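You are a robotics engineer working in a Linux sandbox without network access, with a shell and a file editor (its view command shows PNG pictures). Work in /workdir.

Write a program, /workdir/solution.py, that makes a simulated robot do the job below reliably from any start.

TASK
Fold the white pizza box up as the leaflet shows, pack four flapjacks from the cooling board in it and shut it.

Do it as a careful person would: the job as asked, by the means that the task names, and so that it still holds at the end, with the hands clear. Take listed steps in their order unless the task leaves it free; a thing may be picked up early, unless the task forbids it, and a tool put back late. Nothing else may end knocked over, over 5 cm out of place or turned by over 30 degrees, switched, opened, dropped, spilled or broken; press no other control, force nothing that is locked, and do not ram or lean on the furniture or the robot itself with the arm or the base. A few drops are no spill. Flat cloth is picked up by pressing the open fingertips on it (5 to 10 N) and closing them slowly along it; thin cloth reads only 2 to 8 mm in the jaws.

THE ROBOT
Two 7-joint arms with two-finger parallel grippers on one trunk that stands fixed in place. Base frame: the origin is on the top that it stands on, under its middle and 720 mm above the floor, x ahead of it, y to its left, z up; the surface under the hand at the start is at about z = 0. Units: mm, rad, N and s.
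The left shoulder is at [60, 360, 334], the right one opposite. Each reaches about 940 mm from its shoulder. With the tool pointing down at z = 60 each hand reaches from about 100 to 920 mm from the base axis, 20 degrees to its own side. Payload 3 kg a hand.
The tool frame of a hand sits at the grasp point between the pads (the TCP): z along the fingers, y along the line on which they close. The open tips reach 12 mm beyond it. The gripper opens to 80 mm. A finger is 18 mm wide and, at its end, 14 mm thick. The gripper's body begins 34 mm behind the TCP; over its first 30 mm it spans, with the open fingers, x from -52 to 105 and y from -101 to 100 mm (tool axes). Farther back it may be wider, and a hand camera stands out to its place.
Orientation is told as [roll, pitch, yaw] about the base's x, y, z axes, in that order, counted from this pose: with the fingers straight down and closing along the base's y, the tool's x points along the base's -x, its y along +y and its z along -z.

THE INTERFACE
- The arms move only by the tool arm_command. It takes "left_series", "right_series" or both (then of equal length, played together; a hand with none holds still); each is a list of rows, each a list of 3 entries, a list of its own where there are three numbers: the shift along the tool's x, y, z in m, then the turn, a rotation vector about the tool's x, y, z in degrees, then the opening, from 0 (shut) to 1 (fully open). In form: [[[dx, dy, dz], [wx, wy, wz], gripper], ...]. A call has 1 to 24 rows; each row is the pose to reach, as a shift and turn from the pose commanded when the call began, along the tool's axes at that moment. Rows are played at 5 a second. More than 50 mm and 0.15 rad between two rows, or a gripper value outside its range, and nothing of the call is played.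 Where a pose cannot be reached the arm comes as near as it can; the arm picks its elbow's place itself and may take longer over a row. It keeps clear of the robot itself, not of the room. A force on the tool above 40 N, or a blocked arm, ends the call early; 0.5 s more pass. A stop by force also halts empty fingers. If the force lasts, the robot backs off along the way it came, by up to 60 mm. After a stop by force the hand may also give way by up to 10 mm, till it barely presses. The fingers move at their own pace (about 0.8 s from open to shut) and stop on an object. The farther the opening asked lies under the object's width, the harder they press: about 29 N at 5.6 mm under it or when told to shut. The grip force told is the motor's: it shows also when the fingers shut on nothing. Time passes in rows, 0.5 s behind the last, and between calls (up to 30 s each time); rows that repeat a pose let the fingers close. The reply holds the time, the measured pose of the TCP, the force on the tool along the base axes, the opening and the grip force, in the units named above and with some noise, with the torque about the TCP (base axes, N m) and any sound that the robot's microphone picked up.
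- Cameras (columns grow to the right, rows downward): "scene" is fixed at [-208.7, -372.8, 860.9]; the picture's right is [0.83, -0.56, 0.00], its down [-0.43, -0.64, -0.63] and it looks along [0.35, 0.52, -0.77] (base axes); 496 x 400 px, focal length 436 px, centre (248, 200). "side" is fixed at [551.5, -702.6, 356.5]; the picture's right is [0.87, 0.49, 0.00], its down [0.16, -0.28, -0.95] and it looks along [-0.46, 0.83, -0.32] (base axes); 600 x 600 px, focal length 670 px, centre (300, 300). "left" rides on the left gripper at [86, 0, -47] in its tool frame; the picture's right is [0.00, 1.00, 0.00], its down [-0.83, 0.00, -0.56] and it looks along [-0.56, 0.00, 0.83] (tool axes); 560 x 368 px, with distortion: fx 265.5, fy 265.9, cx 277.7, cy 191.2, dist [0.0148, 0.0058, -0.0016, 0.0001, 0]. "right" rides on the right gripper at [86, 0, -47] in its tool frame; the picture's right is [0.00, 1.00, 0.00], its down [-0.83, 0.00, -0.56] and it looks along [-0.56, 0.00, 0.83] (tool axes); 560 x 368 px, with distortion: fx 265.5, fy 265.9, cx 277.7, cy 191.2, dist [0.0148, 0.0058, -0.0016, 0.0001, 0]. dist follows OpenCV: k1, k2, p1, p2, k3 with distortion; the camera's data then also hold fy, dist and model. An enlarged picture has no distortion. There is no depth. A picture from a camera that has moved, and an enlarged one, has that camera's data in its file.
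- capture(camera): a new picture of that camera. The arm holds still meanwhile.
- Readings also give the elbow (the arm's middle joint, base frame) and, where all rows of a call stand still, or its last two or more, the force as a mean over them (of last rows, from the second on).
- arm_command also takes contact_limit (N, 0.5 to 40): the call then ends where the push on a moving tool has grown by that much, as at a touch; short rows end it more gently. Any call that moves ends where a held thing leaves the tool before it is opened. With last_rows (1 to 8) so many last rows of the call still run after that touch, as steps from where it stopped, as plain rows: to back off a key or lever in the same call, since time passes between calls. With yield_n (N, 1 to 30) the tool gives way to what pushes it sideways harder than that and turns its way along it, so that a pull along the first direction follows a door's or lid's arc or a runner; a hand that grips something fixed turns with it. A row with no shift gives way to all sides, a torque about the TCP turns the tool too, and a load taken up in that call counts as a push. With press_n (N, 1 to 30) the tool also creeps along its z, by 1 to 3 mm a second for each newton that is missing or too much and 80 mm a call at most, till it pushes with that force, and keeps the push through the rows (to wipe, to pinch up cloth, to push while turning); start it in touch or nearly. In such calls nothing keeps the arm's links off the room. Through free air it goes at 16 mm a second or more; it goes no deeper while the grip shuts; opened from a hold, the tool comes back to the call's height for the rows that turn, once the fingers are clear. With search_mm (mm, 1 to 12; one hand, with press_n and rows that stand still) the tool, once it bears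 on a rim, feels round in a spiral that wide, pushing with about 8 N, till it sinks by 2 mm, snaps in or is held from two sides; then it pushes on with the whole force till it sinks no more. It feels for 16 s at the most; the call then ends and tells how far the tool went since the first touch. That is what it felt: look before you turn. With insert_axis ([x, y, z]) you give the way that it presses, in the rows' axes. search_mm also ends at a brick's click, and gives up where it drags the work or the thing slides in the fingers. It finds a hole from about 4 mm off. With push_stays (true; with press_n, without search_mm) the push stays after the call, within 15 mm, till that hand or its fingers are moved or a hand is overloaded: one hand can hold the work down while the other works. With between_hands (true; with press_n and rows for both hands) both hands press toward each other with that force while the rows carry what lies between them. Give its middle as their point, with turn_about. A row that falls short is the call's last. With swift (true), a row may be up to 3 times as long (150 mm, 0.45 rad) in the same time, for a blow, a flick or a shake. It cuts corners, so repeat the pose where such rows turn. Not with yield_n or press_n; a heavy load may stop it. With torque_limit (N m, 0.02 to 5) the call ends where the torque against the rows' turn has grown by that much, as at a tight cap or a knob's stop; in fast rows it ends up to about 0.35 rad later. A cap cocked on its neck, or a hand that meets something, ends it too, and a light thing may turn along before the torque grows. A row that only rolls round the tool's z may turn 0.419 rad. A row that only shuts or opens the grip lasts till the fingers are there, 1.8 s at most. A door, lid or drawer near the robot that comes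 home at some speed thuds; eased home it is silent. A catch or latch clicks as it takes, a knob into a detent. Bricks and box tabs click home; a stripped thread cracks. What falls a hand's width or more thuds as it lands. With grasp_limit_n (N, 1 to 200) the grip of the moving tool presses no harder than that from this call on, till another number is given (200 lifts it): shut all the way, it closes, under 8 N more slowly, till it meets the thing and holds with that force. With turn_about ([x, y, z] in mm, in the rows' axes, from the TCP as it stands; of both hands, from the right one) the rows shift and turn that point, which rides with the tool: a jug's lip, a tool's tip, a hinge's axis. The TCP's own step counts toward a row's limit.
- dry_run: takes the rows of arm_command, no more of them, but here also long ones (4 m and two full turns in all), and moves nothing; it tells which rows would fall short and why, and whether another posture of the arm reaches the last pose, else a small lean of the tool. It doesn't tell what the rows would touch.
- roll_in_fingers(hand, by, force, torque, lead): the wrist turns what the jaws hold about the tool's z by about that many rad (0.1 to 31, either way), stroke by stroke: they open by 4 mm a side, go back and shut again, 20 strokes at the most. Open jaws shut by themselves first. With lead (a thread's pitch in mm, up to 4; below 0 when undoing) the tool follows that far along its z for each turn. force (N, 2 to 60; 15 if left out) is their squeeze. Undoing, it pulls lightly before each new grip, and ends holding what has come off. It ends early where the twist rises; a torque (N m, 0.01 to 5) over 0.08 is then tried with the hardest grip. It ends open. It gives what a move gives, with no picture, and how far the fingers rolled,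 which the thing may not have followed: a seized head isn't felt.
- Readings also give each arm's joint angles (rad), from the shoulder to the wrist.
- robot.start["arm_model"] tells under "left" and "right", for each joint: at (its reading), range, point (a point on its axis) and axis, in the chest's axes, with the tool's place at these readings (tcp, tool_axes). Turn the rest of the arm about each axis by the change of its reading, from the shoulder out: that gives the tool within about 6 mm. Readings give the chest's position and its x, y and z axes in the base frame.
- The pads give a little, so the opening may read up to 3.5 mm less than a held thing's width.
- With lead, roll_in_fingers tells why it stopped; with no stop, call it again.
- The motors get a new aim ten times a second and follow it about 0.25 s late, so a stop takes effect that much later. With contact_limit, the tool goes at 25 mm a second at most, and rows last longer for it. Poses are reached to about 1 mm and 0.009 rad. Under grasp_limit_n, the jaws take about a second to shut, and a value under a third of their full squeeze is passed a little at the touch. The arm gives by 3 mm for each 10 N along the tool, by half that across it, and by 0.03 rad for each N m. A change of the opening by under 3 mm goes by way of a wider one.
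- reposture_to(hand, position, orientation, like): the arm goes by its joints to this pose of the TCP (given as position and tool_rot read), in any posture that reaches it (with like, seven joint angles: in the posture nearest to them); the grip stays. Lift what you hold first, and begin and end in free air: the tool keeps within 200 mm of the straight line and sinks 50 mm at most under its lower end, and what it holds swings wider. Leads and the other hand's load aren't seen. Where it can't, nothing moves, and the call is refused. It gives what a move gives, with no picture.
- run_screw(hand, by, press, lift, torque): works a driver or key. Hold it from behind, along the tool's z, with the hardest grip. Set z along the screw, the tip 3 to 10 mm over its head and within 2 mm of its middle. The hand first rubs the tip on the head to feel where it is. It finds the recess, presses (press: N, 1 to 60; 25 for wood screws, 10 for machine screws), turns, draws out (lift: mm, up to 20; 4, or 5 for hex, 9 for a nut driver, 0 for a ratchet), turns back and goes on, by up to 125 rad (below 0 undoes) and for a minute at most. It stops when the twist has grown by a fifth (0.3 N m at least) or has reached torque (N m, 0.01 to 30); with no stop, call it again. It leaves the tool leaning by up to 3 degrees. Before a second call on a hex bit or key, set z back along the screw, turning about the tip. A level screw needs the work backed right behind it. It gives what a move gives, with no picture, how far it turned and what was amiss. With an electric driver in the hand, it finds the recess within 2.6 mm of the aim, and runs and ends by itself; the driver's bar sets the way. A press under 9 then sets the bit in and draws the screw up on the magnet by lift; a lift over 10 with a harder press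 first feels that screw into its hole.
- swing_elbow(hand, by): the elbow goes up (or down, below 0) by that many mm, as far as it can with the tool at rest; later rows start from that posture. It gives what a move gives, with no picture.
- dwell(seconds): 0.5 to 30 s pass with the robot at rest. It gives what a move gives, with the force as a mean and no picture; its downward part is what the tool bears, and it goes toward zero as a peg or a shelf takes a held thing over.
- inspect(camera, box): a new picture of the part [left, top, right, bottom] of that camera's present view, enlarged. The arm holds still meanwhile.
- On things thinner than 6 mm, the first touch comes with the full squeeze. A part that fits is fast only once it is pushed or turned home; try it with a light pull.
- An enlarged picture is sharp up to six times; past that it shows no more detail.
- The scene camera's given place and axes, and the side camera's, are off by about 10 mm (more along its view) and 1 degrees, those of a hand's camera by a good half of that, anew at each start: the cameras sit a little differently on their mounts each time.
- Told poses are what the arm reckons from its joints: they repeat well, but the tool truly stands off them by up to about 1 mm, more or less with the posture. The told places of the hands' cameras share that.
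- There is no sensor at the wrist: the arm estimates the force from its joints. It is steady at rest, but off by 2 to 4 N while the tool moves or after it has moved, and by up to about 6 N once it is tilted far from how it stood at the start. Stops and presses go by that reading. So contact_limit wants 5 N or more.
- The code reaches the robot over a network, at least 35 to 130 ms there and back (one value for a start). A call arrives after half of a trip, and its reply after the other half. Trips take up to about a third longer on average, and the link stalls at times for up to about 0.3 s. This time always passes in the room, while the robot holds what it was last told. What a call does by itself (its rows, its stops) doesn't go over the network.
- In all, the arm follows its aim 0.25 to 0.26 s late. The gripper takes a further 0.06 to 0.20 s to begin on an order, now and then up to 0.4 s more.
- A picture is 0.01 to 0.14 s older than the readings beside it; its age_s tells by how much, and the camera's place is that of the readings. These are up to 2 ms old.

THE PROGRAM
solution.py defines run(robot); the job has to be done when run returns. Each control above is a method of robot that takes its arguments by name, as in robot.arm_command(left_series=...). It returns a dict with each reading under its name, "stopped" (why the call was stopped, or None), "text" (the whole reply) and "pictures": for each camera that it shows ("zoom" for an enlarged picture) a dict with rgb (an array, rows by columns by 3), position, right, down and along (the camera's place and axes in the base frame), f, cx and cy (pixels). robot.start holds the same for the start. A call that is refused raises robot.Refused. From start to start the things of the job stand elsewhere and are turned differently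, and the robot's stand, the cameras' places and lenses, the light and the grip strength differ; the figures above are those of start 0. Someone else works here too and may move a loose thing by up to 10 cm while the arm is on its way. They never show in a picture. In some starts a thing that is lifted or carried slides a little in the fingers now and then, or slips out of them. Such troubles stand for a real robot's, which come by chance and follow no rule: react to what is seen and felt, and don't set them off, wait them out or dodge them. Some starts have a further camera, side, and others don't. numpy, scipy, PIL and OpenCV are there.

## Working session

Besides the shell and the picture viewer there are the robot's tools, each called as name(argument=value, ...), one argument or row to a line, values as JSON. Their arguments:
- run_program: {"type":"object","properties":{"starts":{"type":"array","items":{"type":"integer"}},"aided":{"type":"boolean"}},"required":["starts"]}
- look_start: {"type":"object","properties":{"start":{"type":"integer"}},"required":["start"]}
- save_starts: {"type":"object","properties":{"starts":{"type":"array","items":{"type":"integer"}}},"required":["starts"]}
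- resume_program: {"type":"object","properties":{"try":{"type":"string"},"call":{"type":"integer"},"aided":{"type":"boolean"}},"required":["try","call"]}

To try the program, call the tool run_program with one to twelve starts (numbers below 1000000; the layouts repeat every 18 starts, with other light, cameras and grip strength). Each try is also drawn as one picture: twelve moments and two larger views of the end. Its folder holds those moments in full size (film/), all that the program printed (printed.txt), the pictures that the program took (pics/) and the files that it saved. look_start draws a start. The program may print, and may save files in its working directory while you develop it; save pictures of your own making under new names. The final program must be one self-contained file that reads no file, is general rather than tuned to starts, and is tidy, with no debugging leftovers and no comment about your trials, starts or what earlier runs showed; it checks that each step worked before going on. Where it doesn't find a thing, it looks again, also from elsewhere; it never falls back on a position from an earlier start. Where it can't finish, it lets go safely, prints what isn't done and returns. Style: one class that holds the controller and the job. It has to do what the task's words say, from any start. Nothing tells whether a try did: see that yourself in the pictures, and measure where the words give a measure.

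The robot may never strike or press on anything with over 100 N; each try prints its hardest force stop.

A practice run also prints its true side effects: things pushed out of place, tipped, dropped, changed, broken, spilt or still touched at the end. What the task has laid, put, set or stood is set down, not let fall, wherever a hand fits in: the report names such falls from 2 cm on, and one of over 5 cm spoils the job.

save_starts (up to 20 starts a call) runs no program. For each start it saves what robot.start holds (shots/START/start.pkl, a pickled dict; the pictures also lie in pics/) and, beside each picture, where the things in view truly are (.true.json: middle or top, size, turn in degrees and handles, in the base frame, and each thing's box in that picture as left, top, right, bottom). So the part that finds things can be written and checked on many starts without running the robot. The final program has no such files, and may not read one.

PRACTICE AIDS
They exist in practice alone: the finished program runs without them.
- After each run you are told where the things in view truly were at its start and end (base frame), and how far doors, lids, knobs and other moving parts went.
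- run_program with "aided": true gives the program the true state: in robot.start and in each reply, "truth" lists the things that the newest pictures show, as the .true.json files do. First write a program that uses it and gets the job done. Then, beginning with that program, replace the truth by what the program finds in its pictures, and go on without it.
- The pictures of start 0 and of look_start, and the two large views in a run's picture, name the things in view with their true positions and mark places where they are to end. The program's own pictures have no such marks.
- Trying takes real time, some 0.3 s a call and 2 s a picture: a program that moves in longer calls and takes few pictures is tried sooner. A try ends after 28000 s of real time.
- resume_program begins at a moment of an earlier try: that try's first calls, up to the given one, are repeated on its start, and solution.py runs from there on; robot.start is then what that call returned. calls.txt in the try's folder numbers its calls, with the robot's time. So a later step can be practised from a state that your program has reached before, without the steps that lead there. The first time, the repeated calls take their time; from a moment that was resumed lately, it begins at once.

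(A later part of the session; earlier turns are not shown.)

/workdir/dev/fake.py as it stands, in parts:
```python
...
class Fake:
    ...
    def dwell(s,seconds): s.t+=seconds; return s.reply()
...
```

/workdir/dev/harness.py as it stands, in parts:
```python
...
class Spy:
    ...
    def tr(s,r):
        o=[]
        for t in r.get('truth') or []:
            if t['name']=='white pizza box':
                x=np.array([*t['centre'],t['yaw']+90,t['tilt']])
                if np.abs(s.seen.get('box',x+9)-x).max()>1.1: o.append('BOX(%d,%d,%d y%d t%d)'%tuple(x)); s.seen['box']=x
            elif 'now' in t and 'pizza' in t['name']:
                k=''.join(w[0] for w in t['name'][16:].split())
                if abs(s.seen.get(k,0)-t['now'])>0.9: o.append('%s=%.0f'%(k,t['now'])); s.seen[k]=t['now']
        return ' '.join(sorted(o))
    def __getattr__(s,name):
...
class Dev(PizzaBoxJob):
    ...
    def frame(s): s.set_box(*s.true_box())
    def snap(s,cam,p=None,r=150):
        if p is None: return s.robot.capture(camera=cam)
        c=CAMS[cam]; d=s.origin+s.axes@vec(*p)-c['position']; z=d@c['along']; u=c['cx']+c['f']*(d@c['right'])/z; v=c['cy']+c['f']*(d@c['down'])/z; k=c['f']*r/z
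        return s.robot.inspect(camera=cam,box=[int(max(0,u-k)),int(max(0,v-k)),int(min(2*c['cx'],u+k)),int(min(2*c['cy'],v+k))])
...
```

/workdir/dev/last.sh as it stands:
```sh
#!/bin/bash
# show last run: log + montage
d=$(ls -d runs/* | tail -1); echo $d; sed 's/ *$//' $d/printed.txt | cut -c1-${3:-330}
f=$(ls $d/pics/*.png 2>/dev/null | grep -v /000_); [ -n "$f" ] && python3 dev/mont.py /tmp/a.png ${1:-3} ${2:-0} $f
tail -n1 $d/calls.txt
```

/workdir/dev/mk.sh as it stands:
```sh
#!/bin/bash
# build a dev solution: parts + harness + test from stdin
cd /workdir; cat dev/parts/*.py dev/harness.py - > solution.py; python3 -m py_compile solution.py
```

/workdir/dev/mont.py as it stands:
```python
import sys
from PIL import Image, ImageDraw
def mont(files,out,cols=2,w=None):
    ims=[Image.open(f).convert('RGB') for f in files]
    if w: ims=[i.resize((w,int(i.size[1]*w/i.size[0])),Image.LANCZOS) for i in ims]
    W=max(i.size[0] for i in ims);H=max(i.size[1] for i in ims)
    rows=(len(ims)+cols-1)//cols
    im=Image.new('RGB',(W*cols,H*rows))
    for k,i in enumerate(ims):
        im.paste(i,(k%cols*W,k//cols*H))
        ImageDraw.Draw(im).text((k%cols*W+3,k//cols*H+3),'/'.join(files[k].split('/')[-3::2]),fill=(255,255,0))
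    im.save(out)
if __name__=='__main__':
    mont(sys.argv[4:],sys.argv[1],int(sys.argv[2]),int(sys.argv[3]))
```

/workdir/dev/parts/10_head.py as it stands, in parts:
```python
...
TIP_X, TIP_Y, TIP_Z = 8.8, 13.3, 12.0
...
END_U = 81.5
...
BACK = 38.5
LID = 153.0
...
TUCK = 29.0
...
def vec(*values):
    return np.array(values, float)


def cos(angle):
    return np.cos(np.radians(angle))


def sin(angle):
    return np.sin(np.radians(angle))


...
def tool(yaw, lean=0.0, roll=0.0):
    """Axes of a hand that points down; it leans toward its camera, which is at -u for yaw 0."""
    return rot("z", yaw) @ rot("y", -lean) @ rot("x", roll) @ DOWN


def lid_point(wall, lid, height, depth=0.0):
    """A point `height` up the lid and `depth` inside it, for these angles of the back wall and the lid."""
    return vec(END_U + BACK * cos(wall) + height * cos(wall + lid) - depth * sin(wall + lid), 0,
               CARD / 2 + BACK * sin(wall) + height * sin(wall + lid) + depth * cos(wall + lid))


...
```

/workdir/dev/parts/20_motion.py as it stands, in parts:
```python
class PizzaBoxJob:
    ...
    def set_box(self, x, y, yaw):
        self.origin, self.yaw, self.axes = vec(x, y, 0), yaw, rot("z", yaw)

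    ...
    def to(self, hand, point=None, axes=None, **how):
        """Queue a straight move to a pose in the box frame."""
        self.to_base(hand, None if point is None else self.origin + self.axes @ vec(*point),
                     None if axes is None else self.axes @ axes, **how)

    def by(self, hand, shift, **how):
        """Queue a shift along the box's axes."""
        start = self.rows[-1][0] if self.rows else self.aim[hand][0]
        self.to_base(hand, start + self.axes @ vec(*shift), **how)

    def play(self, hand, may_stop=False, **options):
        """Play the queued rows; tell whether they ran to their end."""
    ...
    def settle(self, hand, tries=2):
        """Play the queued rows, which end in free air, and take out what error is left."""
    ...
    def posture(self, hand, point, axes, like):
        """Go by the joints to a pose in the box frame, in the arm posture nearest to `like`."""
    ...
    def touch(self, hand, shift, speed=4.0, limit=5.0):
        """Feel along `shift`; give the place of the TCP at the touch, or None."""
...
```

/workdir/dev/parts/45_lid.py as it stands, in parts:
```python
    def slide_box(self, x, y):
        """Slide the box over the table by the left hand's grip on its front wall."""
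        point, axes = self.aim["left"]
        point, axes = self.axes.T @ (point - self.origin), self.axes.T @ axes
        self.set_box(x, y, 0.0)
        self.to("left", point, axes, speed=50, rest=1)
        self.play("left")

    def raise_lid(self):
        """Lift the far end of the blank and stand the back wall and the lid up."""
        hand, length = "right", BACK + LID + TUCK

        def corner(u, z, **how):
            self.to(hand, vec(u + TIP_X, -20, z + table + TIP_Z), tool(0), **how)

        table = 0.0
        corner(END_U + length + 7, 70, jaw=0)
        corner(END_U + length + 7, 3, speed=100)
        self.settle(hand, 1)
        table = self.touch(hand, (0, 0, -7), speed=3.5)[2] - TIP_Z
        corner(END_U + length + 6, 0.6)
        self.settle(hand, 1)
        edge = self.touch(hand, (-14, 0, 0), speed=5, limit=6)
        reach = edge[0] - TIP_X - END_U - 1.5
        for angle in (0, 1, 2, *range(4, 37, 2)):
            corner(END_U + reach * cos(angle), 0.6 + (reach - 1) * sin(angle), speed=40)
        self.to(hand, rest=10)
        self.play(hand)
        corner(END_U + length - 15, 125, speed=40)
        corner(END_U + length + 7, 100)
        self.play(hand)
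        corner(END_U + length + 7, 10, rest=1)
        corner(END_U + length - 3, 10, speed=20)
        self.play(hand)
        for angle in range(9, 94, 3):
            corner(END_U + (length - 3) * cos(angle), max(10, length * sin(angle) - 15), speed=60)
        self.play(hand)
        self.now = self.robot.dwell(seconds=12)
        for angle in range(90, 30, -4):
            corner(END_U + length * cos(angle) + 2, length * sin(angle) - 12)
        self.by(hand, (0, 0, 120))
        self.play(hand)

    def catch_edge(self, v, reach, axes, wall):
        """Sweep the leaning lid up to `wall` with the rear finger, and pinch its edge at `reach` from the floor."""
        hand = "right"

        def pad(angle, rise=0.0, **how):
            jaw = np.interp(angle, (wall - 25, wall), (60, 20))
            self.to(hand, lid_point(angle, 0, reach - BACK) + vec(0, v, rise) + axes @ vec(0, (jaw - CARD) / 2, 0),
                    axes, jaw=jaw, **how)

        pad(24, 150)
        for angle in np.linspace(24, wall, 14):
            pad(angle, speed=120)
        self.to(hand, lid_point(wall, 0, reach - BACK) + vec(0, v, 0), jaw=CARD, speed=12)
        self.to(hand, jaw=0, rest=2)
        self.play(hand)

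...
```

resume_program(
  try="034_start14",
  call=117,
  aided=true,
)

```text
start 14: the program ran to its end; ended at 310 s after 18 calls; force stops 0; side effects: bake box front is still touched; bake box inner is still touched; picture: runs/043_start14/film.png
truly, at the start (base frame, mm): white pizza box middle [148.0, -130.0, 2.0], turned -84.0 degrees; flapjack middle [98.0, 226.0, 19.0], turned -84.0 degrees; white pizza box inside top [150.0, -129.0, 3.0], turned -84.0 degrees; flapjack middle [202.0, 134.0, 19.0], turned -83.0 degrees; flapjack middle [98.0, 134.0, 19.0], turned -87.0 degrees; flapjack middle [202.0, 226.0, 19.0], turned -91.0 degrees; leaflet middle [466.0, 284.0, 133.0], turned -88.0 degrees; white pizza box lid flap middle [434.0, -99.0, 2.0], turned to 0.0 degrees (shut 90.0, open 0.0); white pizza box left lid wing middle [337.0, -22.0, 2.0], turned to 0.0 degrees (shut 90.0, open 0.0); white pizza box lid middle [343.0, -108.0, 2.0], turned to 0.0 degrees (shut 90.0, open 0.0)
truly, at the end (base frame, mm): white pizza box middle [293.0, -125.0, 2.0], turned -90.0 degrees; flapjack middle [98.0, 226.0, 19.0], turned -84.0 degrees; white pizza box inside top [295.0, -125.0, 3.0], turned -90.0 degrees; flapjack middle [202.0, 134.0, 19.0], turned -83.0 degrees; flapjack middle [98.0, 134.0, 19.0], turned -87.0 degrees; flapjack middle [202.0, 226.0, 19.0], turned -91.0 degrees; white pizza box left front ear middle [215.0, -71.0, 21.0], turned to 89.5 degrees (shut 90.0, open 0.0); white pizza box front wall middle [212.0, -124.0, 21.0], turned to 89.7 degrees (shut 90.0, open 0.0); white pizza box inner wall middle [218.0, -125.0, 22.0], turned to 98.7 degrees (shut 90.0, open 0.0); white pizza box wall top middle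 [215.0, -125.0, 40.0], turned to 82.0 degrees (shut 90.0, open 0.0); white pizza box left side middle [294.0, -48.0, 21.0], turned to 88.5 degrees (shut 90.0, open 0.0); white pizza box right side middle [293.0, -202.0, 21.0], turned to 88.5 degrees (shut 90.0, open 0.0); white pizza box left back ear middle [375.0, -70.0, 21.0], turned to 80.9 degrees (shut 90.0, open 0.0); white pizza box back wall middle [394.0, -125.0, 2.0], turned to -0.9 degrees (shut 90.0, open 0.0); white pizza box right back ear middle [376.0, -181.0, 21.0], turned to 78.6 degrees (shut 90.0, open 0.0); white pizza box lid flap middle [581.0, -126.0, 7.0], turned to 1.1 degrees (shut 90.0, open 0.0)
truly, parts that move: white pizza box lid flap turns from 90 (shut) to 0 (open) degrees: 0 at the start, 0 to 1.1 on the way, 1.1 at the end; white pizza box left lid wing turns from 90 (shut) to 0 (open) degrees: 0 at the start, 0 to 0.1 on the way, 0.1 at the end; white pizza box lid turns from 90 (shut) to 0 (open) degrees: 0 at the start, 0 to 2.5 on the way, 2.5 at the end; white pizza box left front ear turns from 90 (shut) to 0 (open) degrees: 89.5 at the start, 89.5 to 89.5 on the way, 89.5 at the end; white pizza box front wall turns from 90 (shut) to 0 (open) degrees: 89.2 at the start, 89.2 to 89.8 on the way, 89.7 at the end; white pizza box inner wall turns from 90 (shut) to 0 (open) degrees: 96 at the start, 96 to 98.7 on the way, 98.7 at the end; white pizza box wall top turns from 90 (shut) to 0 (open) degrees: 82.8 at the start, 82 to 82.8 on the way, 82 at the end; white pizza box right front ear turns from 90 (shut) to 0 (open) degrees: 89.5 at the start, 89.5 to 89.5 on the way, 89.5 at the end
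```

```bash
cd /workdir; dev/last.sh 3 450 200
```

```text
runs/043_start14
1 test  t258 L[-78.5  42.3  20.9] F[1 1 2] w9.4 BOX(324,-117,2 y1 t0) fw=90 iw=98 lbe=81 lfe=90 ls=89 rbe=79 rfe=90 rs=89 wt=82
2 test  t259 R[  69.8 -110.4  109.8] F[ 0 -1  0] w0.0
3 test repo t264 R[140.3 -70.2 110. ] F[1 0 1] w0.0
4 slide_box  t265 L[-77.5  42.8  21. ] F[1 1 2] w9.4 BOX(295,-125,2 y0 t0)
5 raise_lid  t268 R[317.6 -19.9  15.2] F[ 1 -1  0] w0.0
6 raise_lid  t270 R[317.6 -19.9  12.1] F[ 0 -1  1] w0.0  TOUCH8
7 raise_lid  t271 R[317.3 -19.6  12.7] F[ 0 -1  1] w0.0
8 raise_lid  t272 R[316.8 -20.9  12.5] F[0 0 1] w0.0
9 raise_lid  t275 R[309.6 -20.7  13.2] F[0 0 1] w0.0 BOX(293,-125,2 y0 t0) TOUCH11
10 raise_lid  t280 R[266.  -20.5 139.6] F[ 0 -1  0] w0.0 l=2 lf=1
11 raise_lid  t282 R[266.  -20.5 139.6] F[ 0 -1  0] w0.0
12 raise_lid  t284 R[317.6 -20.1 112.2] F[-1  0  1] w0.0
13 raise_lid  t286 R[307.7 -20.5  22.2] F[ 0 -1  1] w0.0
14 raise_lid  t291 R[135.3 -20.6 212.3] F[0 0 1] w0.0 bw=-1
15 raise_lid  t293 R[ 78.1 -20.4 216.5] F[0 0 1] w0.0
16 raise_lid dwel t305 L[-79.5  43.1  20.8] F[0 0 3] w9.4 R[ 78.3 -20.3 216.5] F[ 1 -1  1] w0.0
17 raise_lid  t310 R[274.1 -20.  243.2] F[0 1 0] w0.0
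18 snap insp t0

135 309.6 s inspect
```

```bash
cd /workdir/dev; sed -i "s/>0.9: o.append('%s=%.0f'/>0.9: o.append('%s=%.0f'/" harness.py; ./mk.sh <<'E'
def test(j):
    j.set_box(295,-125,0); hand='right'
    def corner(u, z, **how): j.to(hand, vec(u + TIP_X, -20, z + 0.1 + TIP_Z), tool(0), **how)
    for a in (0,1,2,4,6,8,10,13,16,20,24,28,32,36):
        corner(105+194*cos(a),0.6+194*sin(a),speed=30,rest=2); j.play(hand)
    j.snap('side',(150,0,50),170)
E
```

```text
(no output)
```

resume_program(
  try="043_start14",
  call=126,
  aided=true,
)

```text
start 14: the program ran to its end; ended at 295 s after 15 calls; force stops 0; side effects: bake box front is still touched; bake box inner is still touched; bake box flap is still touched; picture: runs/044_start14/film.png
truly, at the start (base frame, mm): white pizza box middle [148.0, -130.0, 2.0], turned -84.0 degrees; flapjack middle [98.0, 226.0, 19.0], turned -84.0 degrees; white pizza box inside top [150.0, -129.0, 3.0], turned -84.0 degrees; flapjack middle [202.0, 134.0, 19.0], turned -83.0 degrees; flapjack middle [98.0, 134.0, 19.0], turned -87.0 degrees; flapjack middle [202.0, 226.0, 19.0], turned -91.0 degrees; leaflet middle [466.0, 284.0, 133.0], turned -88.0 degrees; white pizza box lid flap middle [434.0, -99.0, 2.0], turned to 0.0 degrees (shut 90.0, open 0.0); white pizza box left lid wing middle [337.0, -22.0, 2.0], turned to 0.0 degrees (shut 90.0, open 0.0); white pizza box lid middle [343.0, -108.0, 2.0], turned to 0.0 degrees (shut 90.0, open 0.0)
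truly, at the end (base frame, mm): white pizza box middle [291.0, -125.0, 2.0], turned -91.0 degrees; flapjack middle [98.0, 226.0, 19.0], turned -84.0 degrees; white pizza box inside top [293.0, -125.0, 3.0], turned -91.0 degrees; flapjack middle [202.0, 134.0, 19.0], turned -83.0 degrees; flapjack middle [98.0, 134.0, 19.0], turned -87.0 degrees; flapjack middle [202.0, 226.0, 19.0], turned -91.0 degrees; white pizza box left front ear middle [214.0, -71.0, 21.0], turned to 89.5 degrees (shut 90.0, open 0.0); white pizza box lid flap middle [547.0, -128.0, 106.0], turned to 2.8 degrees (shut 90.0, open 0.0); white pizza box front wall middle [210.0, -124.0, 21.0], turned to 90.0 degrees (shut 90.0, open 0.0); white pizza box inner wall middle [216.0, -124.0, 22.0], turned to 98.7 degrees (shut 90.0, open 0.0); white pizza box wall top middle [213.0, -124.0, 40.0], turned to 82.0 degrees (shut 90.0, open 0.0); white pizza box left side middle [292.0, -48.0, 21.0], turned to 88.6 degrees (shut 90.0, open 0.0); white pizza box lid middle [473.0, -127.0, 52.0], turned to 25.9 degrees (shut 90.0, open 0.0); white pizza box right lid wing middle [474.0, -213.0, 54.0], turned to 0.1 degrees (shut 90.0, open 0.0); white pizza box right side middle [291.0, -202.0, 21.0], turned to 88.6 degrees (shut 90.0, open 0.0); white pizza box left lid wing middle [476.0, -41.0, 54.0], turned to 0.1 degrees (shut 90.0, open 0.0)
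truly, parts that move: white pizza box lid flap turns from 90 (shut) to 0 (open) degrees: 0 at the start, 0 to 2.8 on the way, 2.8 at the end; white pizza box left lid wing turns from 90 (shut) to 0 (open) degrees: 0 at the start, 0 to 0.1 on the way, 0.1 at the end; white pizza box lid turns from 90 (shut) to 0 (open) degrees: 0 at the start, 0 to 25.9 on the way, 25.9 at the end; white pizza box left front ear turns from 90 (shut) to 0 (open) degrees: 89.5 at the start, 89.5 to 89.5 on the way, 89.5 at the end; white pizza box front wall turns from 90 (shut) to 0 (open) degrees: 89.2 at the start, 89.2 to 90 on the way, 90 at the end; white pizza box inner wall turns from 90 (shut) to 0 (open) degrees: 96 at the start, 96 to 98.7 on the way, 98.7 at the end; white pizza box wall top turns from 90 (shut) to 0 (open) degrees: 82.8 at the start, 82 to 82.8 on the way, 82 at the end; white pizza box right front ear turns from 90 (shut) to 0 (open) degrees: 89.5 at the start, 89.5 to 89.5 on the way, 89.5 at the end
```

```bash
cd /workdir; dev/last.sh 3 450 200
```

```text
runs/044_start14
1 test  t276 R[308.9 -19.7  12.5] F[ 3 -1  1] w0.0 BOX(293,-125,2 y0 t0) fw=90 iw=98 lfe=90 ls=89 rfe=90 rs=89 wt=82
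2 test  t277 R[308.5 -20.1  15.5] F[ 4 -1  0] w0.0
3 test  t278 R[308.5 -19.9  18.6] F[ 4 -1  0] w0.0 l=1
4 test  t280 R[308.3 -19.8  26.4] F[4 0 1] w0.0 l=2
5 test  t281 R[307.4 -19.9  32.3] F[ 3 -1  0] w0.0 l=3
6 test  t283 R[307.  -19.7  39.3] F[ 4 -1  0] w0.0 l=4
7 test  t284 R[305.8 -19.4  46.3] F[ 3 -1  2] w0.0 l=5
8 test  t285 R[304.  -19.9  56.1] F[ 4 -1  1] w0.0 l=7
9 test  t287 R[301.3 -19.9  66.2] F[ 4 -1  1] w0.0 l=8
10 test  t288 R[297.5 -19.8  79. ] F[4 0 1] w0.0 l=10
11 test  t290 R[292.7 -19.5  92.4] F[ 4 -1  1] w0.0 l=13 lf=2
12 test  t292 R[286.5 -19.7 104.8] F[5 0 2] w0.0 BOX(291,-125,2 y0 t0) l=15 lf=3
13 test  t293 R[280.  -19.9 116.2] F[ 5 -1  2] w0.0 l=20
14 test  t295 R[271.9 -20.  127.5] F[5 0 3] w0.0 l=26
15 snap insp t0

141 294.7 s inspect
```

```bash
cd /workdir/dev; cat >> harness.py <<'E'
E
python3 - <<'E'
p='harness.py'; s=open(p).read()
s=s.replace("""        return ' '.join(sorted(o))""","""        T={t['name'][16:]:t for t in r.get('truth') or [] if 'pizza' in t['name']}
        if 'lid' in T and 'back wall' not in T and '' in T:
            d=np.array(T['lid']['centre'])-T['lid']['pivot']; b=np.degrees(np.arctan2(d[2],d[0]))%360; b=(b if b<270 else b-360)-T['lid']['now']
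            if abs(s.seen.get('bw',0)-b)>1.5: o.append('bw~%.0f'%b); s.seen['bw']=b
        return ' '.join(sorted(o))""")
open(p,'w').write(s)
E
./mk.sh <<'E'
def test(j):
    j.set_box(295,-125,0); hand='right'
    def corner(u, z, **how): j.to(hand, vec(u + TIP_X, -20, z + 0.1 + TIP_Z), tool(0), **how)
    for a in (0,1,2,*range(4,33,2)): corner(116+183*cos(a),0.6+183*sin(a),speed=40)
    j.to(hand,rest=10); j.play(hand)
    for a in range(30,17,-2): corner(116+184*cos(a),0.6+184*sin(a),speed=40)
    corner(309,50,speed=40); corner(309,2,rest=2); j.play(hand)
    corner(300,2,speed=15); j.play(hand)
    for A in ((2,4,6,8,10),(12,14,16,18,20),(22,24,26),(28,30,32),(35,38,41,44),range(47,72,3),range(74,93,3)):
        for a in A:
            R=220.5-2.5-10*sin(a)**2; corner(81.5+R*cos(a)+1.5*sin(a),1.5+R*sin(a)-1.5*cos(a),speed=60)
        j.play(hand)
    j.robot.dwell(seconds=12)
    for a in range(90,25,-4): corner(81.5+208*cos(a)+2,208*sin(a))
    j.play(hand)
    j.by(hand,(0,0,120)); j.play(hand)
    j.snap('side',(120,0,80),170)
E
```

```text
(no output)
```

resume_program(
  try="043_start14",
  call=126,
  aided=true,
)

```text
start 14: the program ran to its end; ended at 316 s after 15 calls; force stops 0; side effects: bake box front is still touched; bake box inner is still touched; picture: runs/045_start14/film.png
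truly, at the start (base frame, mm): white pizza box middle [148.0, -130.0, 2.0], turned -84.0 degrees; flapjack middle [98.0, 226.0, 19.0], turned -84.0 degrees; white pizza box inside top [150.0, -129.0, 3.0], turned -84.0 degrees; flapjack middle [202.0, 134.0, 19.0], turned -83.0 degrees; flapjack middle [98.0, 134.0, 19.0], turned -87.0 degrees; flapjack middle [202.0, 226.0, 19.0], turned -91.0 degrees; leaflet middle [466.0, 284.0, 133.0], turned -88.0 degrees; white pizza box lid flap middle [434.0, -99.0, 2.0], turned to 0.0 degrees (shut 90.0, open 0.0); white pizza box left lid wing middle [337.0, -22.0, 2.0], turned to 0.0 degrees (shut 90.0, open 0.0); white pizza box lid middle [343.0, -108.0, 2.0], turned to 0.0 degrees (shut 90.0, open 0.0)
truly, at the end (base frame, mm): white pizza box middle [293.0, -125.0, 2.0], turned -90.0 degrees; flapjack middle [98.0, 226.0, 19.0], turned -84.0 degrees; white pizza box inside top [295.0, -125.0, 3.0], turned -90.0 degrees; flapjack middle [202.0, 134.0, 19.0], turned -83.0 degrees; flapjack middle [98.0, 134.0, 19.0], turned -87.0 degrees; flapjack middle [202.0, 226.0, 19.0], turned -91.0 degrees; white pizza box left front ear middle [215.0, -71.0, 21.0], turned to 89.5 degrees (shut 90.0, open 0.0); white pizza box front wall middle [212.0, -124.0, 21.0], turned to 89.6 degrees (shut 90.0, open 0.0); white pizza box inner wall middle [218.0, -125.0, 22.0], turned to 98.8 degrees (shut 90.0, open 0.0); white pizza box wall top middle [215.0, -125.0, 40.0], turned to 81.9 degrees (shut 90.0, open 0.0); white pizza box left side middle [294.0, -48.0, 21.0], turned to 88.5 degrees (shut 90.0, open 0.0); white pizza box right side middle [293.0, -202.0, 21.0], turned to 88.5 degrees (shut 90.0, open 0.0); white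 pizza box left back ear middle [375.0, -70.0, 21.0], turned to 80.9 degrees (shut 90.0, open 0.0); white pizza box lid flap middle [576.0, -126.0, 40.0], turned to 1.2 degrees (shut 90.0, open 0.0); white pizza box back wall middle [394.0, -125.0, 2.0], turned to -0.9 degrees (shut 90.0, open 0.0); white pizza box right back ear middle [376.0, -181.0, 21.0], turned to 78.6 degrees (shut 90.0, open 0.0)
truly, parts that move: white pizza box lid flap turns from 90 (shut) to 0 (open) degrees: 0 at the start, 0 to 2 on the way, 1.2 at the end; white pizza box left lid wing turns from 90 (shut) to 0 (open) degrees: 0 at the start, 0 to 0.1 on the way, 0.1 at the end; white pizza box lid turns from 90 (shut) to 0 (open) degrees: 0 at the start, 0 to 34.7 on the way, 13.7 at the end; white pizza box left front ear turns from 90 (shut) to 0 (open) degrees: 89.5 at the start, 89.5 to 89.6 on the way, 89.5 at the end; white pizza box front wall turns from 90 (shut) to 0 (open) degrees: 89.7 at the start, 89.6 to 90.1 on the way, 89.6 at the end; white pizza box inner wall turns from 90 (shut) to 0 (open) degrees: 98.5 at the start, 98.5 to 98.8 on the way, 98.8 at the end; white pizza box wall top turns from 90 (shut) to 0 (open) degrees: 82.1 at the start, 81.9 to 82.1 on the way, 81.9 at the end; white pizza box left side turns from 90 (shut) to 0 (open) degrees: 88.6 at the start, 88.5 to 88.6 on the way, 88.5 at the end
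```

```bash
cd /workdir; dev/last.sh 3 450 200
```

```text
runs/045_start14
1 test  t280 R[282.3 -19.8 111. ] F[ 6 -1  3] w0.0 BOX(291,-125,2 y0 t0) bw~8 fw=90 iw=99 l=22 lf=2 lfe=90 ls=89 rs=89 wt=82
2 test  t282 R[282.2 -19.8 110.9] F[ 6 -2  3] w0.0
3 test  t285 R[317.7 -19.7  13.6] F[ 0 -1  0] w0.0 BOX(293,-125,2 y0 t0) bw~-1 l=4
4 test  t286 R[308.8 -19.8  13.7] F[1 0 1] w0.0
5 test  t288 R[305.1 -19.1  49.4] F[1 1 0] w0.0 bw~3 l=10 lf=1
6 test  t290 R[294.7 -19.9  85.8] F[2 0 0] w0.0 bw~8 l=16
7 test  t291 R[286.  -19.6 106.1] F[0 0 0] w0.0 bw~10 l=19
8 test  t292 R[274.4 -19.3 125.6] F[ 1 -1  0] w0.0 bw~13 l=23
9 test  t293 R[244.5 -19.8 159.5] F[ 1 -1  0] w0.0 bw~15 l=35
10 test  t296 R[160.5 -20.3 210.2] F[1 0 1] w0.0 bw=-1 l=14 lbe=81 rbe=79
11 test  t298 R[ 85.1 -20.3 220.9] F[0 0 1] w0.0
12 test dwel t310 L[-79.3  42.9  20.9] F[0 2 1] w9.4 R[ 85.4 -20.3 221. ] F[0 0 0] w0.0
13 test  t314 R[279.2 -19.8 102.6] F[0 0 1] w0.0
14 test  t315 R[279.7 -20.  222.6] F[-1 -1  1] w0.0
15 snap insp t0

141 315.5 s inspect
```

```bash
cd /workdir/dev; python3 - <<'E'
p='parts/45_lid.py'; s=open(p).read()
a=s.index("    def raise_lid"); b=s.index("    def catch_edge")
s=s[:a]+'''    def raise_lid(self):
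        """Lift the far end of the blank, stand the lid up, and push the back wall up under it."""
        hand, hinge, length = "right", END_U + BACK, LID + TUCK

        def corner(u, z, lean=0.0, **how):
            axes = tool(180, lean)
            self.to(hand, vec(u, 0, z + table) - axes @ vec(-TIP_X, 0, TIP_Z), axes, **how)

        table = 0.0
        corner(hinge + length + 6, 70, jaw=0)
        corner(hinge + length + 6, 3, speed=100)
        self.settle(hand, 1)
        table = self.touch(hand, (0, 0, -7), speed=3.5)[2] - TIP_Z
        corner(hinge + length + 5, 0.6)
        self.settle(hand, 1)
        edge = self.touch(hand, (-14, 0, 0), speed=5, limit=6)
        reach = edge[0] - TIP_X - hinge - 2
        for angle in (0, 1, 2, *range(4, 31, 2)):
            corner(hinge + reach * cos(angle), 0.6 + (reach + 2) * sin(angle), speed=40)
        self.to(hand, rest=6)
        self.play(hand)
        for angle in range(28, 17, -2):
            corner(hinge + (reach + 1) * cos(angle), 0.6 + (reach + 3) * sin(angle))
        corner(hinge + length + 6, 50, speed=40)
        corner(hinge + length + 6, 3, rest=1)
        corner(hinge + reach, 3, speed=20)
        self.play(hand)
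        for angle in range(3, 97, 3):
            arm = length - 3 - 16 * sin(angle) ** 2
            corner(hinge + arm * cos(angle) + 1.5 * sin(angle), max(3, arm * sin(angle)),
                   np.interp(angle, (50, 90), (0, 32)), speed=60)
        self.play(hand)
        corner(*lid_point(14, 82, 120, -6)[::2], 32, speed=100)
        corner(*lid_point(14, 82, 20, -6)[::2], 32, speed=100)
        self.play(hand)
        for A in ((14,18,22),(26,30,34),(38,42,46,50),(54,58,62,66),(70,74,78,82),(86,90,93)):
          for wall in A:
            corner(*lid_point(wall, np.interp(wall, (30, 70), (82, 55)), 20, -1.5)[::2], 32, speed=25)
          self.play(hand)
        self.now = self.robot.dwell(seconds=12)
        self.snap('side',(50,0,90),150)
        for wall in range(88, 44, -6):
            corner(*lid_point(wall, 52, 20, -2.5)[::2], 32)
        corner(hinge + 45, 70, 32, speed=80)
        self.play(hand)

'''+s[b:]
open(p,'w').write(s)
E
./mk.sh <<'E'
def test(j):
    j.frame()
    if hasattr(j,'fake'):
        j.posture('right',(-78,-64,78),tool(90,12),(0.0, 0.1, 0.4, 2.8, -2.4, -0.2, 1.3))
        j.posture('left',(-78,44,21),tool(-90),[1.17,0.45,0,2.45,0,0.24,-0.4]); print('---')
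        j.frame=lambda:0
    j.to('left',jaw=0,rest=3); j.play('left')
    j.by('right',(0,0,30)); j.to('right',(70,-110,110)); j.to('right',(170,-70,110),tool(130)); j.play('right')
    j.posture('right',(200,-40,110),tool(170),(-0.7, 0.8, 1.1, 2.4, -1.0, 0.8, -1.8))
    j.frame()
    j.slide_box(258,-130)
    j.raise_lid()
    j.snap('side',(100,0,100),150)
E
python3 fake.py 2 14
```

```text
   3 test 524 r POST arms 99   | world -9 right_bbox w_wall | j4 0.24  [-0.11  0.17  0.48  2.8  -2.34 -0.17  1.15]
   6 test 525 l POST arms 22 left_l7 right_bbox | world -88 left_hand w_leaflet | j4 0.57  [ 1.17  0.45  0.    2.47 -0.    0.23 -0.4 ]
---
   7 test 527 l  arms 22 left_l7 right_bbox | world 55 left_hand w_table | j4 0.57  [ 1.17  0.45  0.    2.47 -0.    0.23 -0.4 ]
  10 test 528 r  arms 22 left_l7 right_bbox | world 54 right_l5c w_frame | j6 0.00 ERR 51 [ 0.61  0.56 -0.29  2.02 -2.85 -0.57  0.99]
  13 test 529 r POST arms 75 left_hand right_bbox | world 28 right_hand w_table | j6 0.00  [-0.79  0.72  1.17  2.3  -1.    0.8  -1.87]
  15 slide_box 359 l  arms 99   | world 24 left_hand w_bracket | j4 0.56  [ 1.31  0.44 -0.    2.48  0.    0.22 -0.26]
  17 raise_lid 372 r  arms 99   | world 19 right_cam w_wall | j2 0.74  [-0.52  0.98  0.92  2.03 -1.18  0.8  -2.  ]
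  19 raise_lid 373 r  arms 99   | world 19 right_cam w_wall | j2 0.74  [-0.52  0.99  0.91  2.02 -1.18  0.79 -2.  ]
  20 raise_lid 375 r  arms 99   | world 20 right_cam w_wall | j2 0.74  [-0.52  0.99  0.91  2.03 -1.18  0.79 -2.  ]
  22 raise_lid 376 r  arms 99   | world 21 right_cam w_wall | j2 0.74  [-0.52  0.98  0.91  2.05 -1.19  0.79 -1.98]
  27 raise_lid 381 r  arms 99   | world 27 right_hand w_sill | j2 0.75  [-0.7   0.8   1.13  2.2  -1.03  0.85 -2.02]
  31 raise_lid 387 r  arms 99   | world 19 right_cam w_wall | j2 0.75  [-0.53  0.97  0.92  2.06 -1.19  0.78 -1.98]
  36 raise_lid 392 r  arms 99   | world 28 right_cam w_wall | j4 0.69  [-0.93  0.77  1.44  2.33 -0.67  1.12 -2.14]
  38 raise_lid 392 r  arms 92 left_l5c right_hand | world 95 right_l6b w_frame | j4 0.65  [-0.95  0.83  1.47  2.38 -0.51  1.25 -2.14]
  40 raise_lid 395 r  arms 92 left_hand right_bbox | world 29 right_cam w_table | j4 0.66  [-0.68  0.97  1.08  2.29 -0.71  1.06 -2.15]
  42 raise_lid 399 r  arms 84 left_hand right_bbox | world 28 right_cam w_table | j4 0.72  [-0.69  0.96  1.09  2.32 -0.71  1.05 -2.14]
  43 raise_lid 399 r  arms 78 left_hand right_bbox | world 39 right_cam w_table | j4 0.69  [-0.71  0.95  1.11  2.35 -0.7   1.05 -2.13]
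  44 raise_lid 399 r  arms 69 left_hand right_bbox | world 41 right_cam w_table | j4 0.66  [-0.74  0.93  1.14  2.38 -0.69  1.05 -2.12]
  46 raise_lid 399 r  arms 59 left_hand right_bbox | world 48 right_cam w_table | j4 0.62  [-0.76  0.92  1.16  2.41 -0.69  1.04 -2.11]
  47 raise_lid 399 r  arms 45 left_hand right_bbox | world 52 right_cam w_table | j4 0.58  [-0.77  0.91  1.17  2.45 -0.69  1.02 -2.09]
  48 raise_lid 399 r  arms 35 left_hand right_bbox | world 49 right_cam w_table | j4 0.56  [-0.77  0.9   1.17  2.48 -0.7   1.   -2.08]
  63 raise_lid 405 r  arms 41 left_hand right_bbox | world 47 right_cam w_table | j4 0.57  [-0.69  0.95  1.14  2.18 -0.64  1.19 -2.2 ]
time 63
```

```bash
cd /workdir; sed -i "s/j.to('right',(170,-70,110),tool(130)); j.play('right')/j.play('right'); j.posture('right',(110,-90,110),tool(100),(-0.5,0.5,0.8,2.6,-1.3,0.4,-0.5)); j.to('right',(200,-40,110),tool(170)); j.play('right')/" solution.py; cd dev; python3 fake.py 2 14 | sed -n 4,10p
```

```text
   7 test 527 l  arms 22 left_l7 right_bbox | world 55 left_hand w_table | j4 0.57  [ 1.17  0.45  0.    2.47 -0.    0.23 -0.4 ]
   9 test 528 r  arms 22 left_l7 right_bbox | world 99   | j6 0.10  [ 0.11  0.3   0.08  2.36 -2.74 -0.48  1.4 ]
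  12 test 528 r POST arms 33 left_nub right_hand | world 99   | j6 0.10  [-1.    0.26  1.29  2.69 -0.61  0.45 -0.91]
  14 test 528 r  arms 66 left_l6b right_l5c | world 41 right_cam w_frame | j4 0.39  [-0.76  0.67  1.14  2.31 -0.95  0.77 -1.9 ]
  17 test 529 r POST arms 99   | world 41 right_cam w_frame | j4 0.73  [-0.79  0.72  1.17  2.3  -1.    0.8  -1.87]
  20 slide_box 359 l  arms 99   | world 24 left_hand w_bracket | j4 0.56  [ 1.31  0.44 -0.    2.48  0.    0.22 -0.26]
  21 raise_lid 372 r  arms 99   | world 19 right_cam w_wall | j2 0.74  [-0.52  0.98  0.92  2.03 -1.18  0.8  -2.  ]
```

resume_program(
  try="034_start14",
  call=117,
  aided=true,
)

```text
start 14: the program ran to its end; ended at 319 s after 27 calls; force stops 0; side effects: bake box front is still touched; bake box inner is still touched; bake box lid is still touched; picture: runs/046_start14/film.png
truly, at the start (base frame, mm): white pizza box middle [148.0, -130.0, 2.0], turned -84.0 degrees; flapjack middle [98.0, 226.0, 19.0], turned -84.0 degrees; white pizza box inside top [150.0, -129.0, 3.0], turned -84.0 degrees; flapjack middle [202.0, 134.0, 19.0], turned -83.0 degrees; flapjack middle [98.0, 134.0, 19.0], turned -87.0 degrees; flapjack middle [202.0, 226.0, 19.0], turned -91.0 degrees; leaflet middle [466.0, 284.0, 133.0], turned -88.0 degrees; white pizza box lid flap middle [434.0, -99.0, 2.0], turned to 0.0 degrees (shut 90.0, open 0.0); white pizza box left lid wing middle [337.0, -22.0, 2.0], turned to 0.0 degrees (shut 90.0, open 0.0); white pizza box lid middle [343.0, -108.0, 2.0], turned to 0.0 degrees (shut 90.0, open 0.0)
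truly, at the end (base frame, mm): white pizza box middle [256.0, -130.0, 2.0], turned -90.0 degrees; flapjack middle [98.0, 226.0, 19.0], turned -84.0 degrees; white pizza box inside top [258.0, -130.0, 3.0], turned -90.0 degrees; flapjack middle [202.0, 134.0, 19.0], turned -83.0 degrees; flapjack middle [98.0, 134.0, 19.0], turned -87.0 degrees; flapjack middle [202.0, 226.0, 19.0], turned -91.0 degrees; white pizza box left front ear middle [178.0, -76.0, 21.0], turned to 89.5 degrees (shut 90.0, open 0.0); white pizza box lid middle [397.0, -130.0, 81.0], turned to 65.6 degrees (shut 90.0, open 0.0); white pizza box front wall middle [175.0, -130.0, 21.0], turned to 90.0 degrees (shut 90.0, open 0.0); white pizza box inner wall middle [181.0, -130.0, 22.0], turned to 100.0 degrees (shut 90.0, open 0.0); white pizza box wall top middle [178.0, -130.0, 40.0], turned to 80.7 degrees (shut 90.0, open 0.0); white pizza box left side middle [257.0, -53.0, 21.0], turned to 88.5 degrees (shut 90.0, open 0.0); white pizza box lid flap middle [426.0, -130.0, 167.0], turned to -13.6 degrees (shut 90.0, open 0.0); white pizza box left lid wing middle [398.0, -44.0, 83.0], turned to 0.1 degrees (shut 90.0, open 0.0); white pizza box right lid wing middle [398.0, -216.0, 83.0], turned to 0.1 degrees (shut 90.0, open 0.0); white pizza box back wall middle [357.0, -130.0, 4.0], turned to 8.2 degrees (shut 90.0, open 0.0)
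truly, parts that move: white pizza box lid flap turns from 90 (shut) to 0 (open) degrees: 0 at the start, -13.6 to 2.1 on the way, -13.6 at the end; white pizza box left lid wing turns from 90 (shut) to 0 (open) degrees: 0 at the start, 0 to 0.1 on the way, 0.1 at the end; white pizza box lid turns from 90 (shut) to 0 (open) degrees: 0 at the start, 0 to 112.8 on the way, 65.6 at the end; white pizza box left front ear turns from 90 (shut) to 0 (open) degrees: 89.5 at the start, 89.5 to 90 on the way, 89.5 at the end; white pizza box front wall turns from 90 (shut) to 0 (open) degrees: 89.2 at the start, 89.2 to 90.6 on the way, 90 at the end; white pizza box inner wall turns from 90 (shut) to 0 (open) degrees: 96 at the start, 96 to 100 on the way, 100 at the end; white pizza box wall top turns from 90 (shut) to 0 (open) degrees: 82.8 at the start, 80.7 to 82.8 on the way, 80.7 at the end; white pizza box right front ear turns from 90 (shut) to 0 (open) degrees: 89.5 at the start, 89.5 to 90 on the way, 89.5 at the end
```

```bash
cd /workdir; dev/last.sh 3 450 200
```

```text
runs/046_start14
1 test  t258 L[-78.5  42.3  20.9] F[1 1 2] w9.4 BOX(324,-117,2 y1 t0) fw=90 iw=98 lbe=81 lfe=90 ls=89 rbe=79 rfe=90 rs=89 wt=82
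2 test  t259 R[  69.8 -110.4  109.8] F[ 0 -1  0] w0.0
3 test repo t263 R[109.8 -90.1 110.1] F[ 0 -1  1] w0.0
4 test  t265 R[200.2 -39.8 109.3] F[ 0 -1  1] w0.0
5 test repo t266 R[200.2 -40.1 109.4] F[ 0 -1  2] w0.0
6 slide_box  t268 L[-78.   42.4  20.6] F[-1  1  0] w9.4 BOX(258,-130,2 y0 t0)
7 raise_lid  t270 R[316.7   0.5  14.7] F[0 0 0] w0.0
8 raise_lid  t271 R[316.7   0.2  15. ] F[ 0 -1  1] w0.0
9 raise_lid  t273 R[317.1  -0.9  12. ] F[-1  0  2] w0.0  TOUCH7
10 raise_lid  t274 R[316.3   0.   12.3] F[0 0 2] w0.0
11 raise_lid  t275 R[315.5  -0.9  13. ] F[-1  0  1] w0.0
12 raise_lid  t277 R[309.8  -1.3  13.4] F[ 1 -1  1] w0.0 BOX(256,-130,2 y0 t0) TOUCH9
13 raise_lid  t282 R[286.2  -1.2 104.4] F[ 6 -1  2] w0.0 BOX(254,-130,2 y0 t0) bw~9 l=18 lf=2
14 raise_lid  t286 R[309.2  -1.   15.2] F[ 2 -2  1] w0.0 BOX(256,-130,2 y0 t0) bw~-1 l=2 lf=1
15 raise_lid  t292 R[184.2   0.1 166.9] F[2 0 2] w0.0 l=71
16 raise_lid  t294 R[118.7   0.1 167.7] F[ 1 -1  0] w0.0 bw~11 l=84 lf=-1
17 raise_lid  t296 R[136.7  -0.2  37.2] F[2 0 0] w0.0 bw=5 l=86
18 raise_lid  t297 R[128.6   0.3  41.6] F[ 4  0 -1] w0.0 bw=9 l=88
19 raise_lid  t298 R[121.9  -0.1  47.6] F[ 2  0 -1] w0.0 bw=14 fw=91 l=94
20 raise_lid  t300 R[112.9   0.5  55. ] F[3 0 0] w0.0 bw=15 l=103
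21 raise_lid  t301 R[101.8  -0.1  59.8] F[ 3  0 -1] w0.0 bw=13 l=113
22 raise_lid  t302 R[92.3 -0.3 61.5] F[13 -2  0] w0.0 BOX(252,-130,2 y-1 t0) bw=18 iw=100 l=111 wt=81
23 raise_lid  t304 R[87.7 -0.5 61.5] F[24 -5  6] w0.0 BOX(248,-130,2 y-1 t0)
24 raise_lid dwel t316 L[-86.7  43.5  20.7] F[-18   4   4] w9.4 R[86.6 -0.6 61.1] F[22 -5  7] w0.0 bw=20 l=112
25 snap insp t0
26 raise_lid  t319 R[178.8   0.2  75.3] F[-1  0 -1] w0.0 BOX(256,-130,2 y0 t0) bw~9 l=66 lf=-14
27 snap insp t0

144 319.4 s inspect
```

```bash
cd /workdir/dev; ./mk.sh <<'E'
def test(j):
    j.set_box(258,-130,0); hand='right'
    def corner(u, z, lean=0.0, **how):
        axes = tool(180, lean); j.to(hand, vec(u, 0, z) - axes @ vec(-TIP_X, 0, TIP_Z), axes, **how)
    corner(*lid_point(11, 84, 120, -6)[::2], 30, speed=100)
    corner(126,10.2,30,speed=100,rest=1); j.play(hand)
    corner(117,10.2,30,speed=15); j.play(hand)
    for A in ((16,19,22),(26,30,34),(38,42,46,50),(54,58,62,66),(70,74,78,82),(86,90,94),(97,100)):
        for b in A: corner(81.5+36.5*cos(b),1.5+37.5*sin(b),32,speed=25)
        j.play(hand)
    j.robot.dwell(seconds=12)
    j.snap('side',(50,0,90),150)
    for b in range(96,50,-6): corner(81.5+41*cos(b),1.5+42*sin(b),32)
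    corner(165,60,32,speed=60); j.play(hand)
    j.snap('side',(100,0,100),150)
E
```

```text
(no output)
```

resume_program(
  try="046_start14",
  call=133,
  aided=true,
)

```text
start 14: the program ran to its end; ended at 322 s after 13 calls; force stops 0; side effects: bake box front is still touched; bake box inner is still touched; picture: runs/047_start14/film.png
truly, at the start (base frame, mm): white pizza box middle [148.0, -130.0, 2.0], turned -84.0 degrees; flapjack middle [98.0, 226.0, 19.0], turned -84.0 degrees; white pizza box inside top [150.0, -129.0, 3.0], turned -84.0 degrees; flapjack middle [202.0, 134.0, 19.0], turned -83.0 degrees; flapjack middle [98.0, 134.0, 19.0], turned -87.0 degrees; flapjack middle [202.0, 226.0, 19.0], turned -91.0 degrees; leaflet middle [466.0, 284.0, 133.0], turned -88.0 degrees; white pizza box lid flap middle [434.0, -99.0, 2.0], turned to 0.0 degrees (shut 90.0, open 0.0); white pizza box left lid wing middle [337.0, -22.0, 2.0], turned to 0.0 degrees (shut 90.0, open 0.0); white pizza box lid middle [343.0, -108.0, 2.0], turned to 0.0 degrees (shut 90.0, open 0.0)
truly, at the end (base frame, mm): white pizza box middle [256.0, -130.0, 2.0], turned -90.0 degrees; flapjack middle [98.0, 226.0, 19.0], turned -84.0 degrees; white pizza box inside top [258.0, -130.0, 3.0], turned -90.0 degrees; flapjack middle [202.0, 134.0, 19.0], turned -83.0 degrees; flapjack middle [98.0, 134.0, 19.0], turned -87.0 degrees; flapjack middle [202.0, 226.0, 19.0], turned -91.0 degrees; white pizza box left front ear middle [178.0, -76.0, 21.0], turned to 89.5 degrees (shut 90.0, open 0.0); white pizza box front wall middle [175.0, -130.0, 21.0], turned to 89.9 degrees (shut 90.0, open 0.0); white pizza box inner wall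 middle [181.0, -130.0, 22.0], turned to 99.8 degrees (shut 90.0, open 0.0); white pizza box wall top middle [178.0, -130.0, 40.0], turned to 80.8 degrees (shut 90.0, open 0.0); white pizza box left side middle [256.0, -53.0, 21.0], turned to 88.5 degrees (shut 90.0, open 0.0); white pizza box lid middle [353.0, -130.0, 107.0], turned to 45.5 degrees (shut 90.0, open 0.0); white pizza box back wall middle [350.0, -130.0, 16.0], turned to 51.1 degrees (shut 90.0, open 0.0); white pizza box left back ear middle [336.0, -75.0, 21.0], turned to 85.2 degrees (shut 90.0, open 0.0); white pizza box right back ear middle [336.0, -185.0, 21.0], turned to 85.1 degrees (shut 90.0, open 0.0); white pizza box left lid wing middle [353.0, -44.0, 110.0], turned to 0.1 degrees (shut 90.0, open 0.0)
truly, parts that move: white pizza box lid flap turns from 90 (shut) to 0 (open) degrees: 0 at the start, -0.7 to 2.1 on the way, -0.7 at the end; white pizza box left lid wing turns from 90 (shut) to 0 (open) degrees: 0 at the start, 0 to 0.1 on the way, 0.1 at the end; white pizza box lid turns from 90 (shut) to 0 (open) degrees: 0 at the start, 0 to 89.5 on the way, 45.5 at the end; white pizza box left front ear turns from 90 (shut) to 0 (open) degrees: 89.5 at the start, 89.5 to 90 on the way, 89.5 at the end; white pizza box front wall turns from 90 (shut) to 0 (open) degrees: 89.2 at the start, 89.2 to 90.6 on the way, 89.9 at the end; white pizza box inner wall turns from 90 (shut) to 0 (open) degrees: 96 at the start, 96 to 99.8 on the way, 99.8 at the end; white pizza box wall top turns from 90 (shut) to 0 (open) degrees: 82.8 at the start, 80.8 to 82.8 on the way, 80.8 at the end; white pizza box right front ear turns from 90 (shut) to 0 (open) degrees: 89.5 at the start, 89.5 to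 90 on the way, 89.5 at the end
```

```bash
cd /workdir; dev/last.sh 2 600 200
```

```text
runs/047_start14
1 test  t296 R[139.2  -0.2  16.1] F[2 0 0] w0.0 BOX(256,-130,2 y0 t0) bw=6 fw=90 iw=99 l=86 lbe=81 lfe=90 ls=89 rbe=79 rfe=90 wt=82
2 test  t297 R[131.2  -0.2  17. ] F[ 4 -1 -1] w0.0 bw=7 l=90
3 test  t298 R[130.9  -0.2  21.5] F[ 4 -1 -2] w0.0 bw=10 l=84
4 test  t300 R[127.9  -0.5  28.8] F[ 7 -1 -1] w0.0 BOX(254,-130,3 y0 t1) bw=21 l=74
5 test  t301 R[120.4  -0.4  36.9] F[6 0 0] w0.0 bw=41 iw=100 l=68 lbe=84 rbe=83
6 test  t302 R[112.7   0.1  43. ] F[ 5 -2  1] w0.0 bw=55 lbe=86 rbe=86
7 test  t304 R[103.6   0.2  47.1] F[ 6 -4  9] w0.0 BOX(254,-130,1 y0 t0) bw=70 l=57 lbe=87 rbe=87
8 test  t305 R[95.7  0.3 49.1] F[ 5 -2 12] w0.0 bw=82 l=42 lbe=89 rbe=89
9 test  t306 R[91.8  0.9 47.7] F[ 4 -1  9] w0.0 bw=91 l=32 lbe=90 rbe=90
10 test dwel t318 L[-81.5  42.8  20.8] F[-5  2  2] w9.4 R[91.7  0.6 47.5] F[ 5 -1  8] w0.0 wt=81
11 snap insp t0
12 test  t322 R[179.   -0.1  66.2] F[-1  0  0] w0.0 BOX(256,-130,2 y0 t0) bw=51 l=46 lbe=85 rbe=85
13 snap insp t0

146 322.1 s inspect
```

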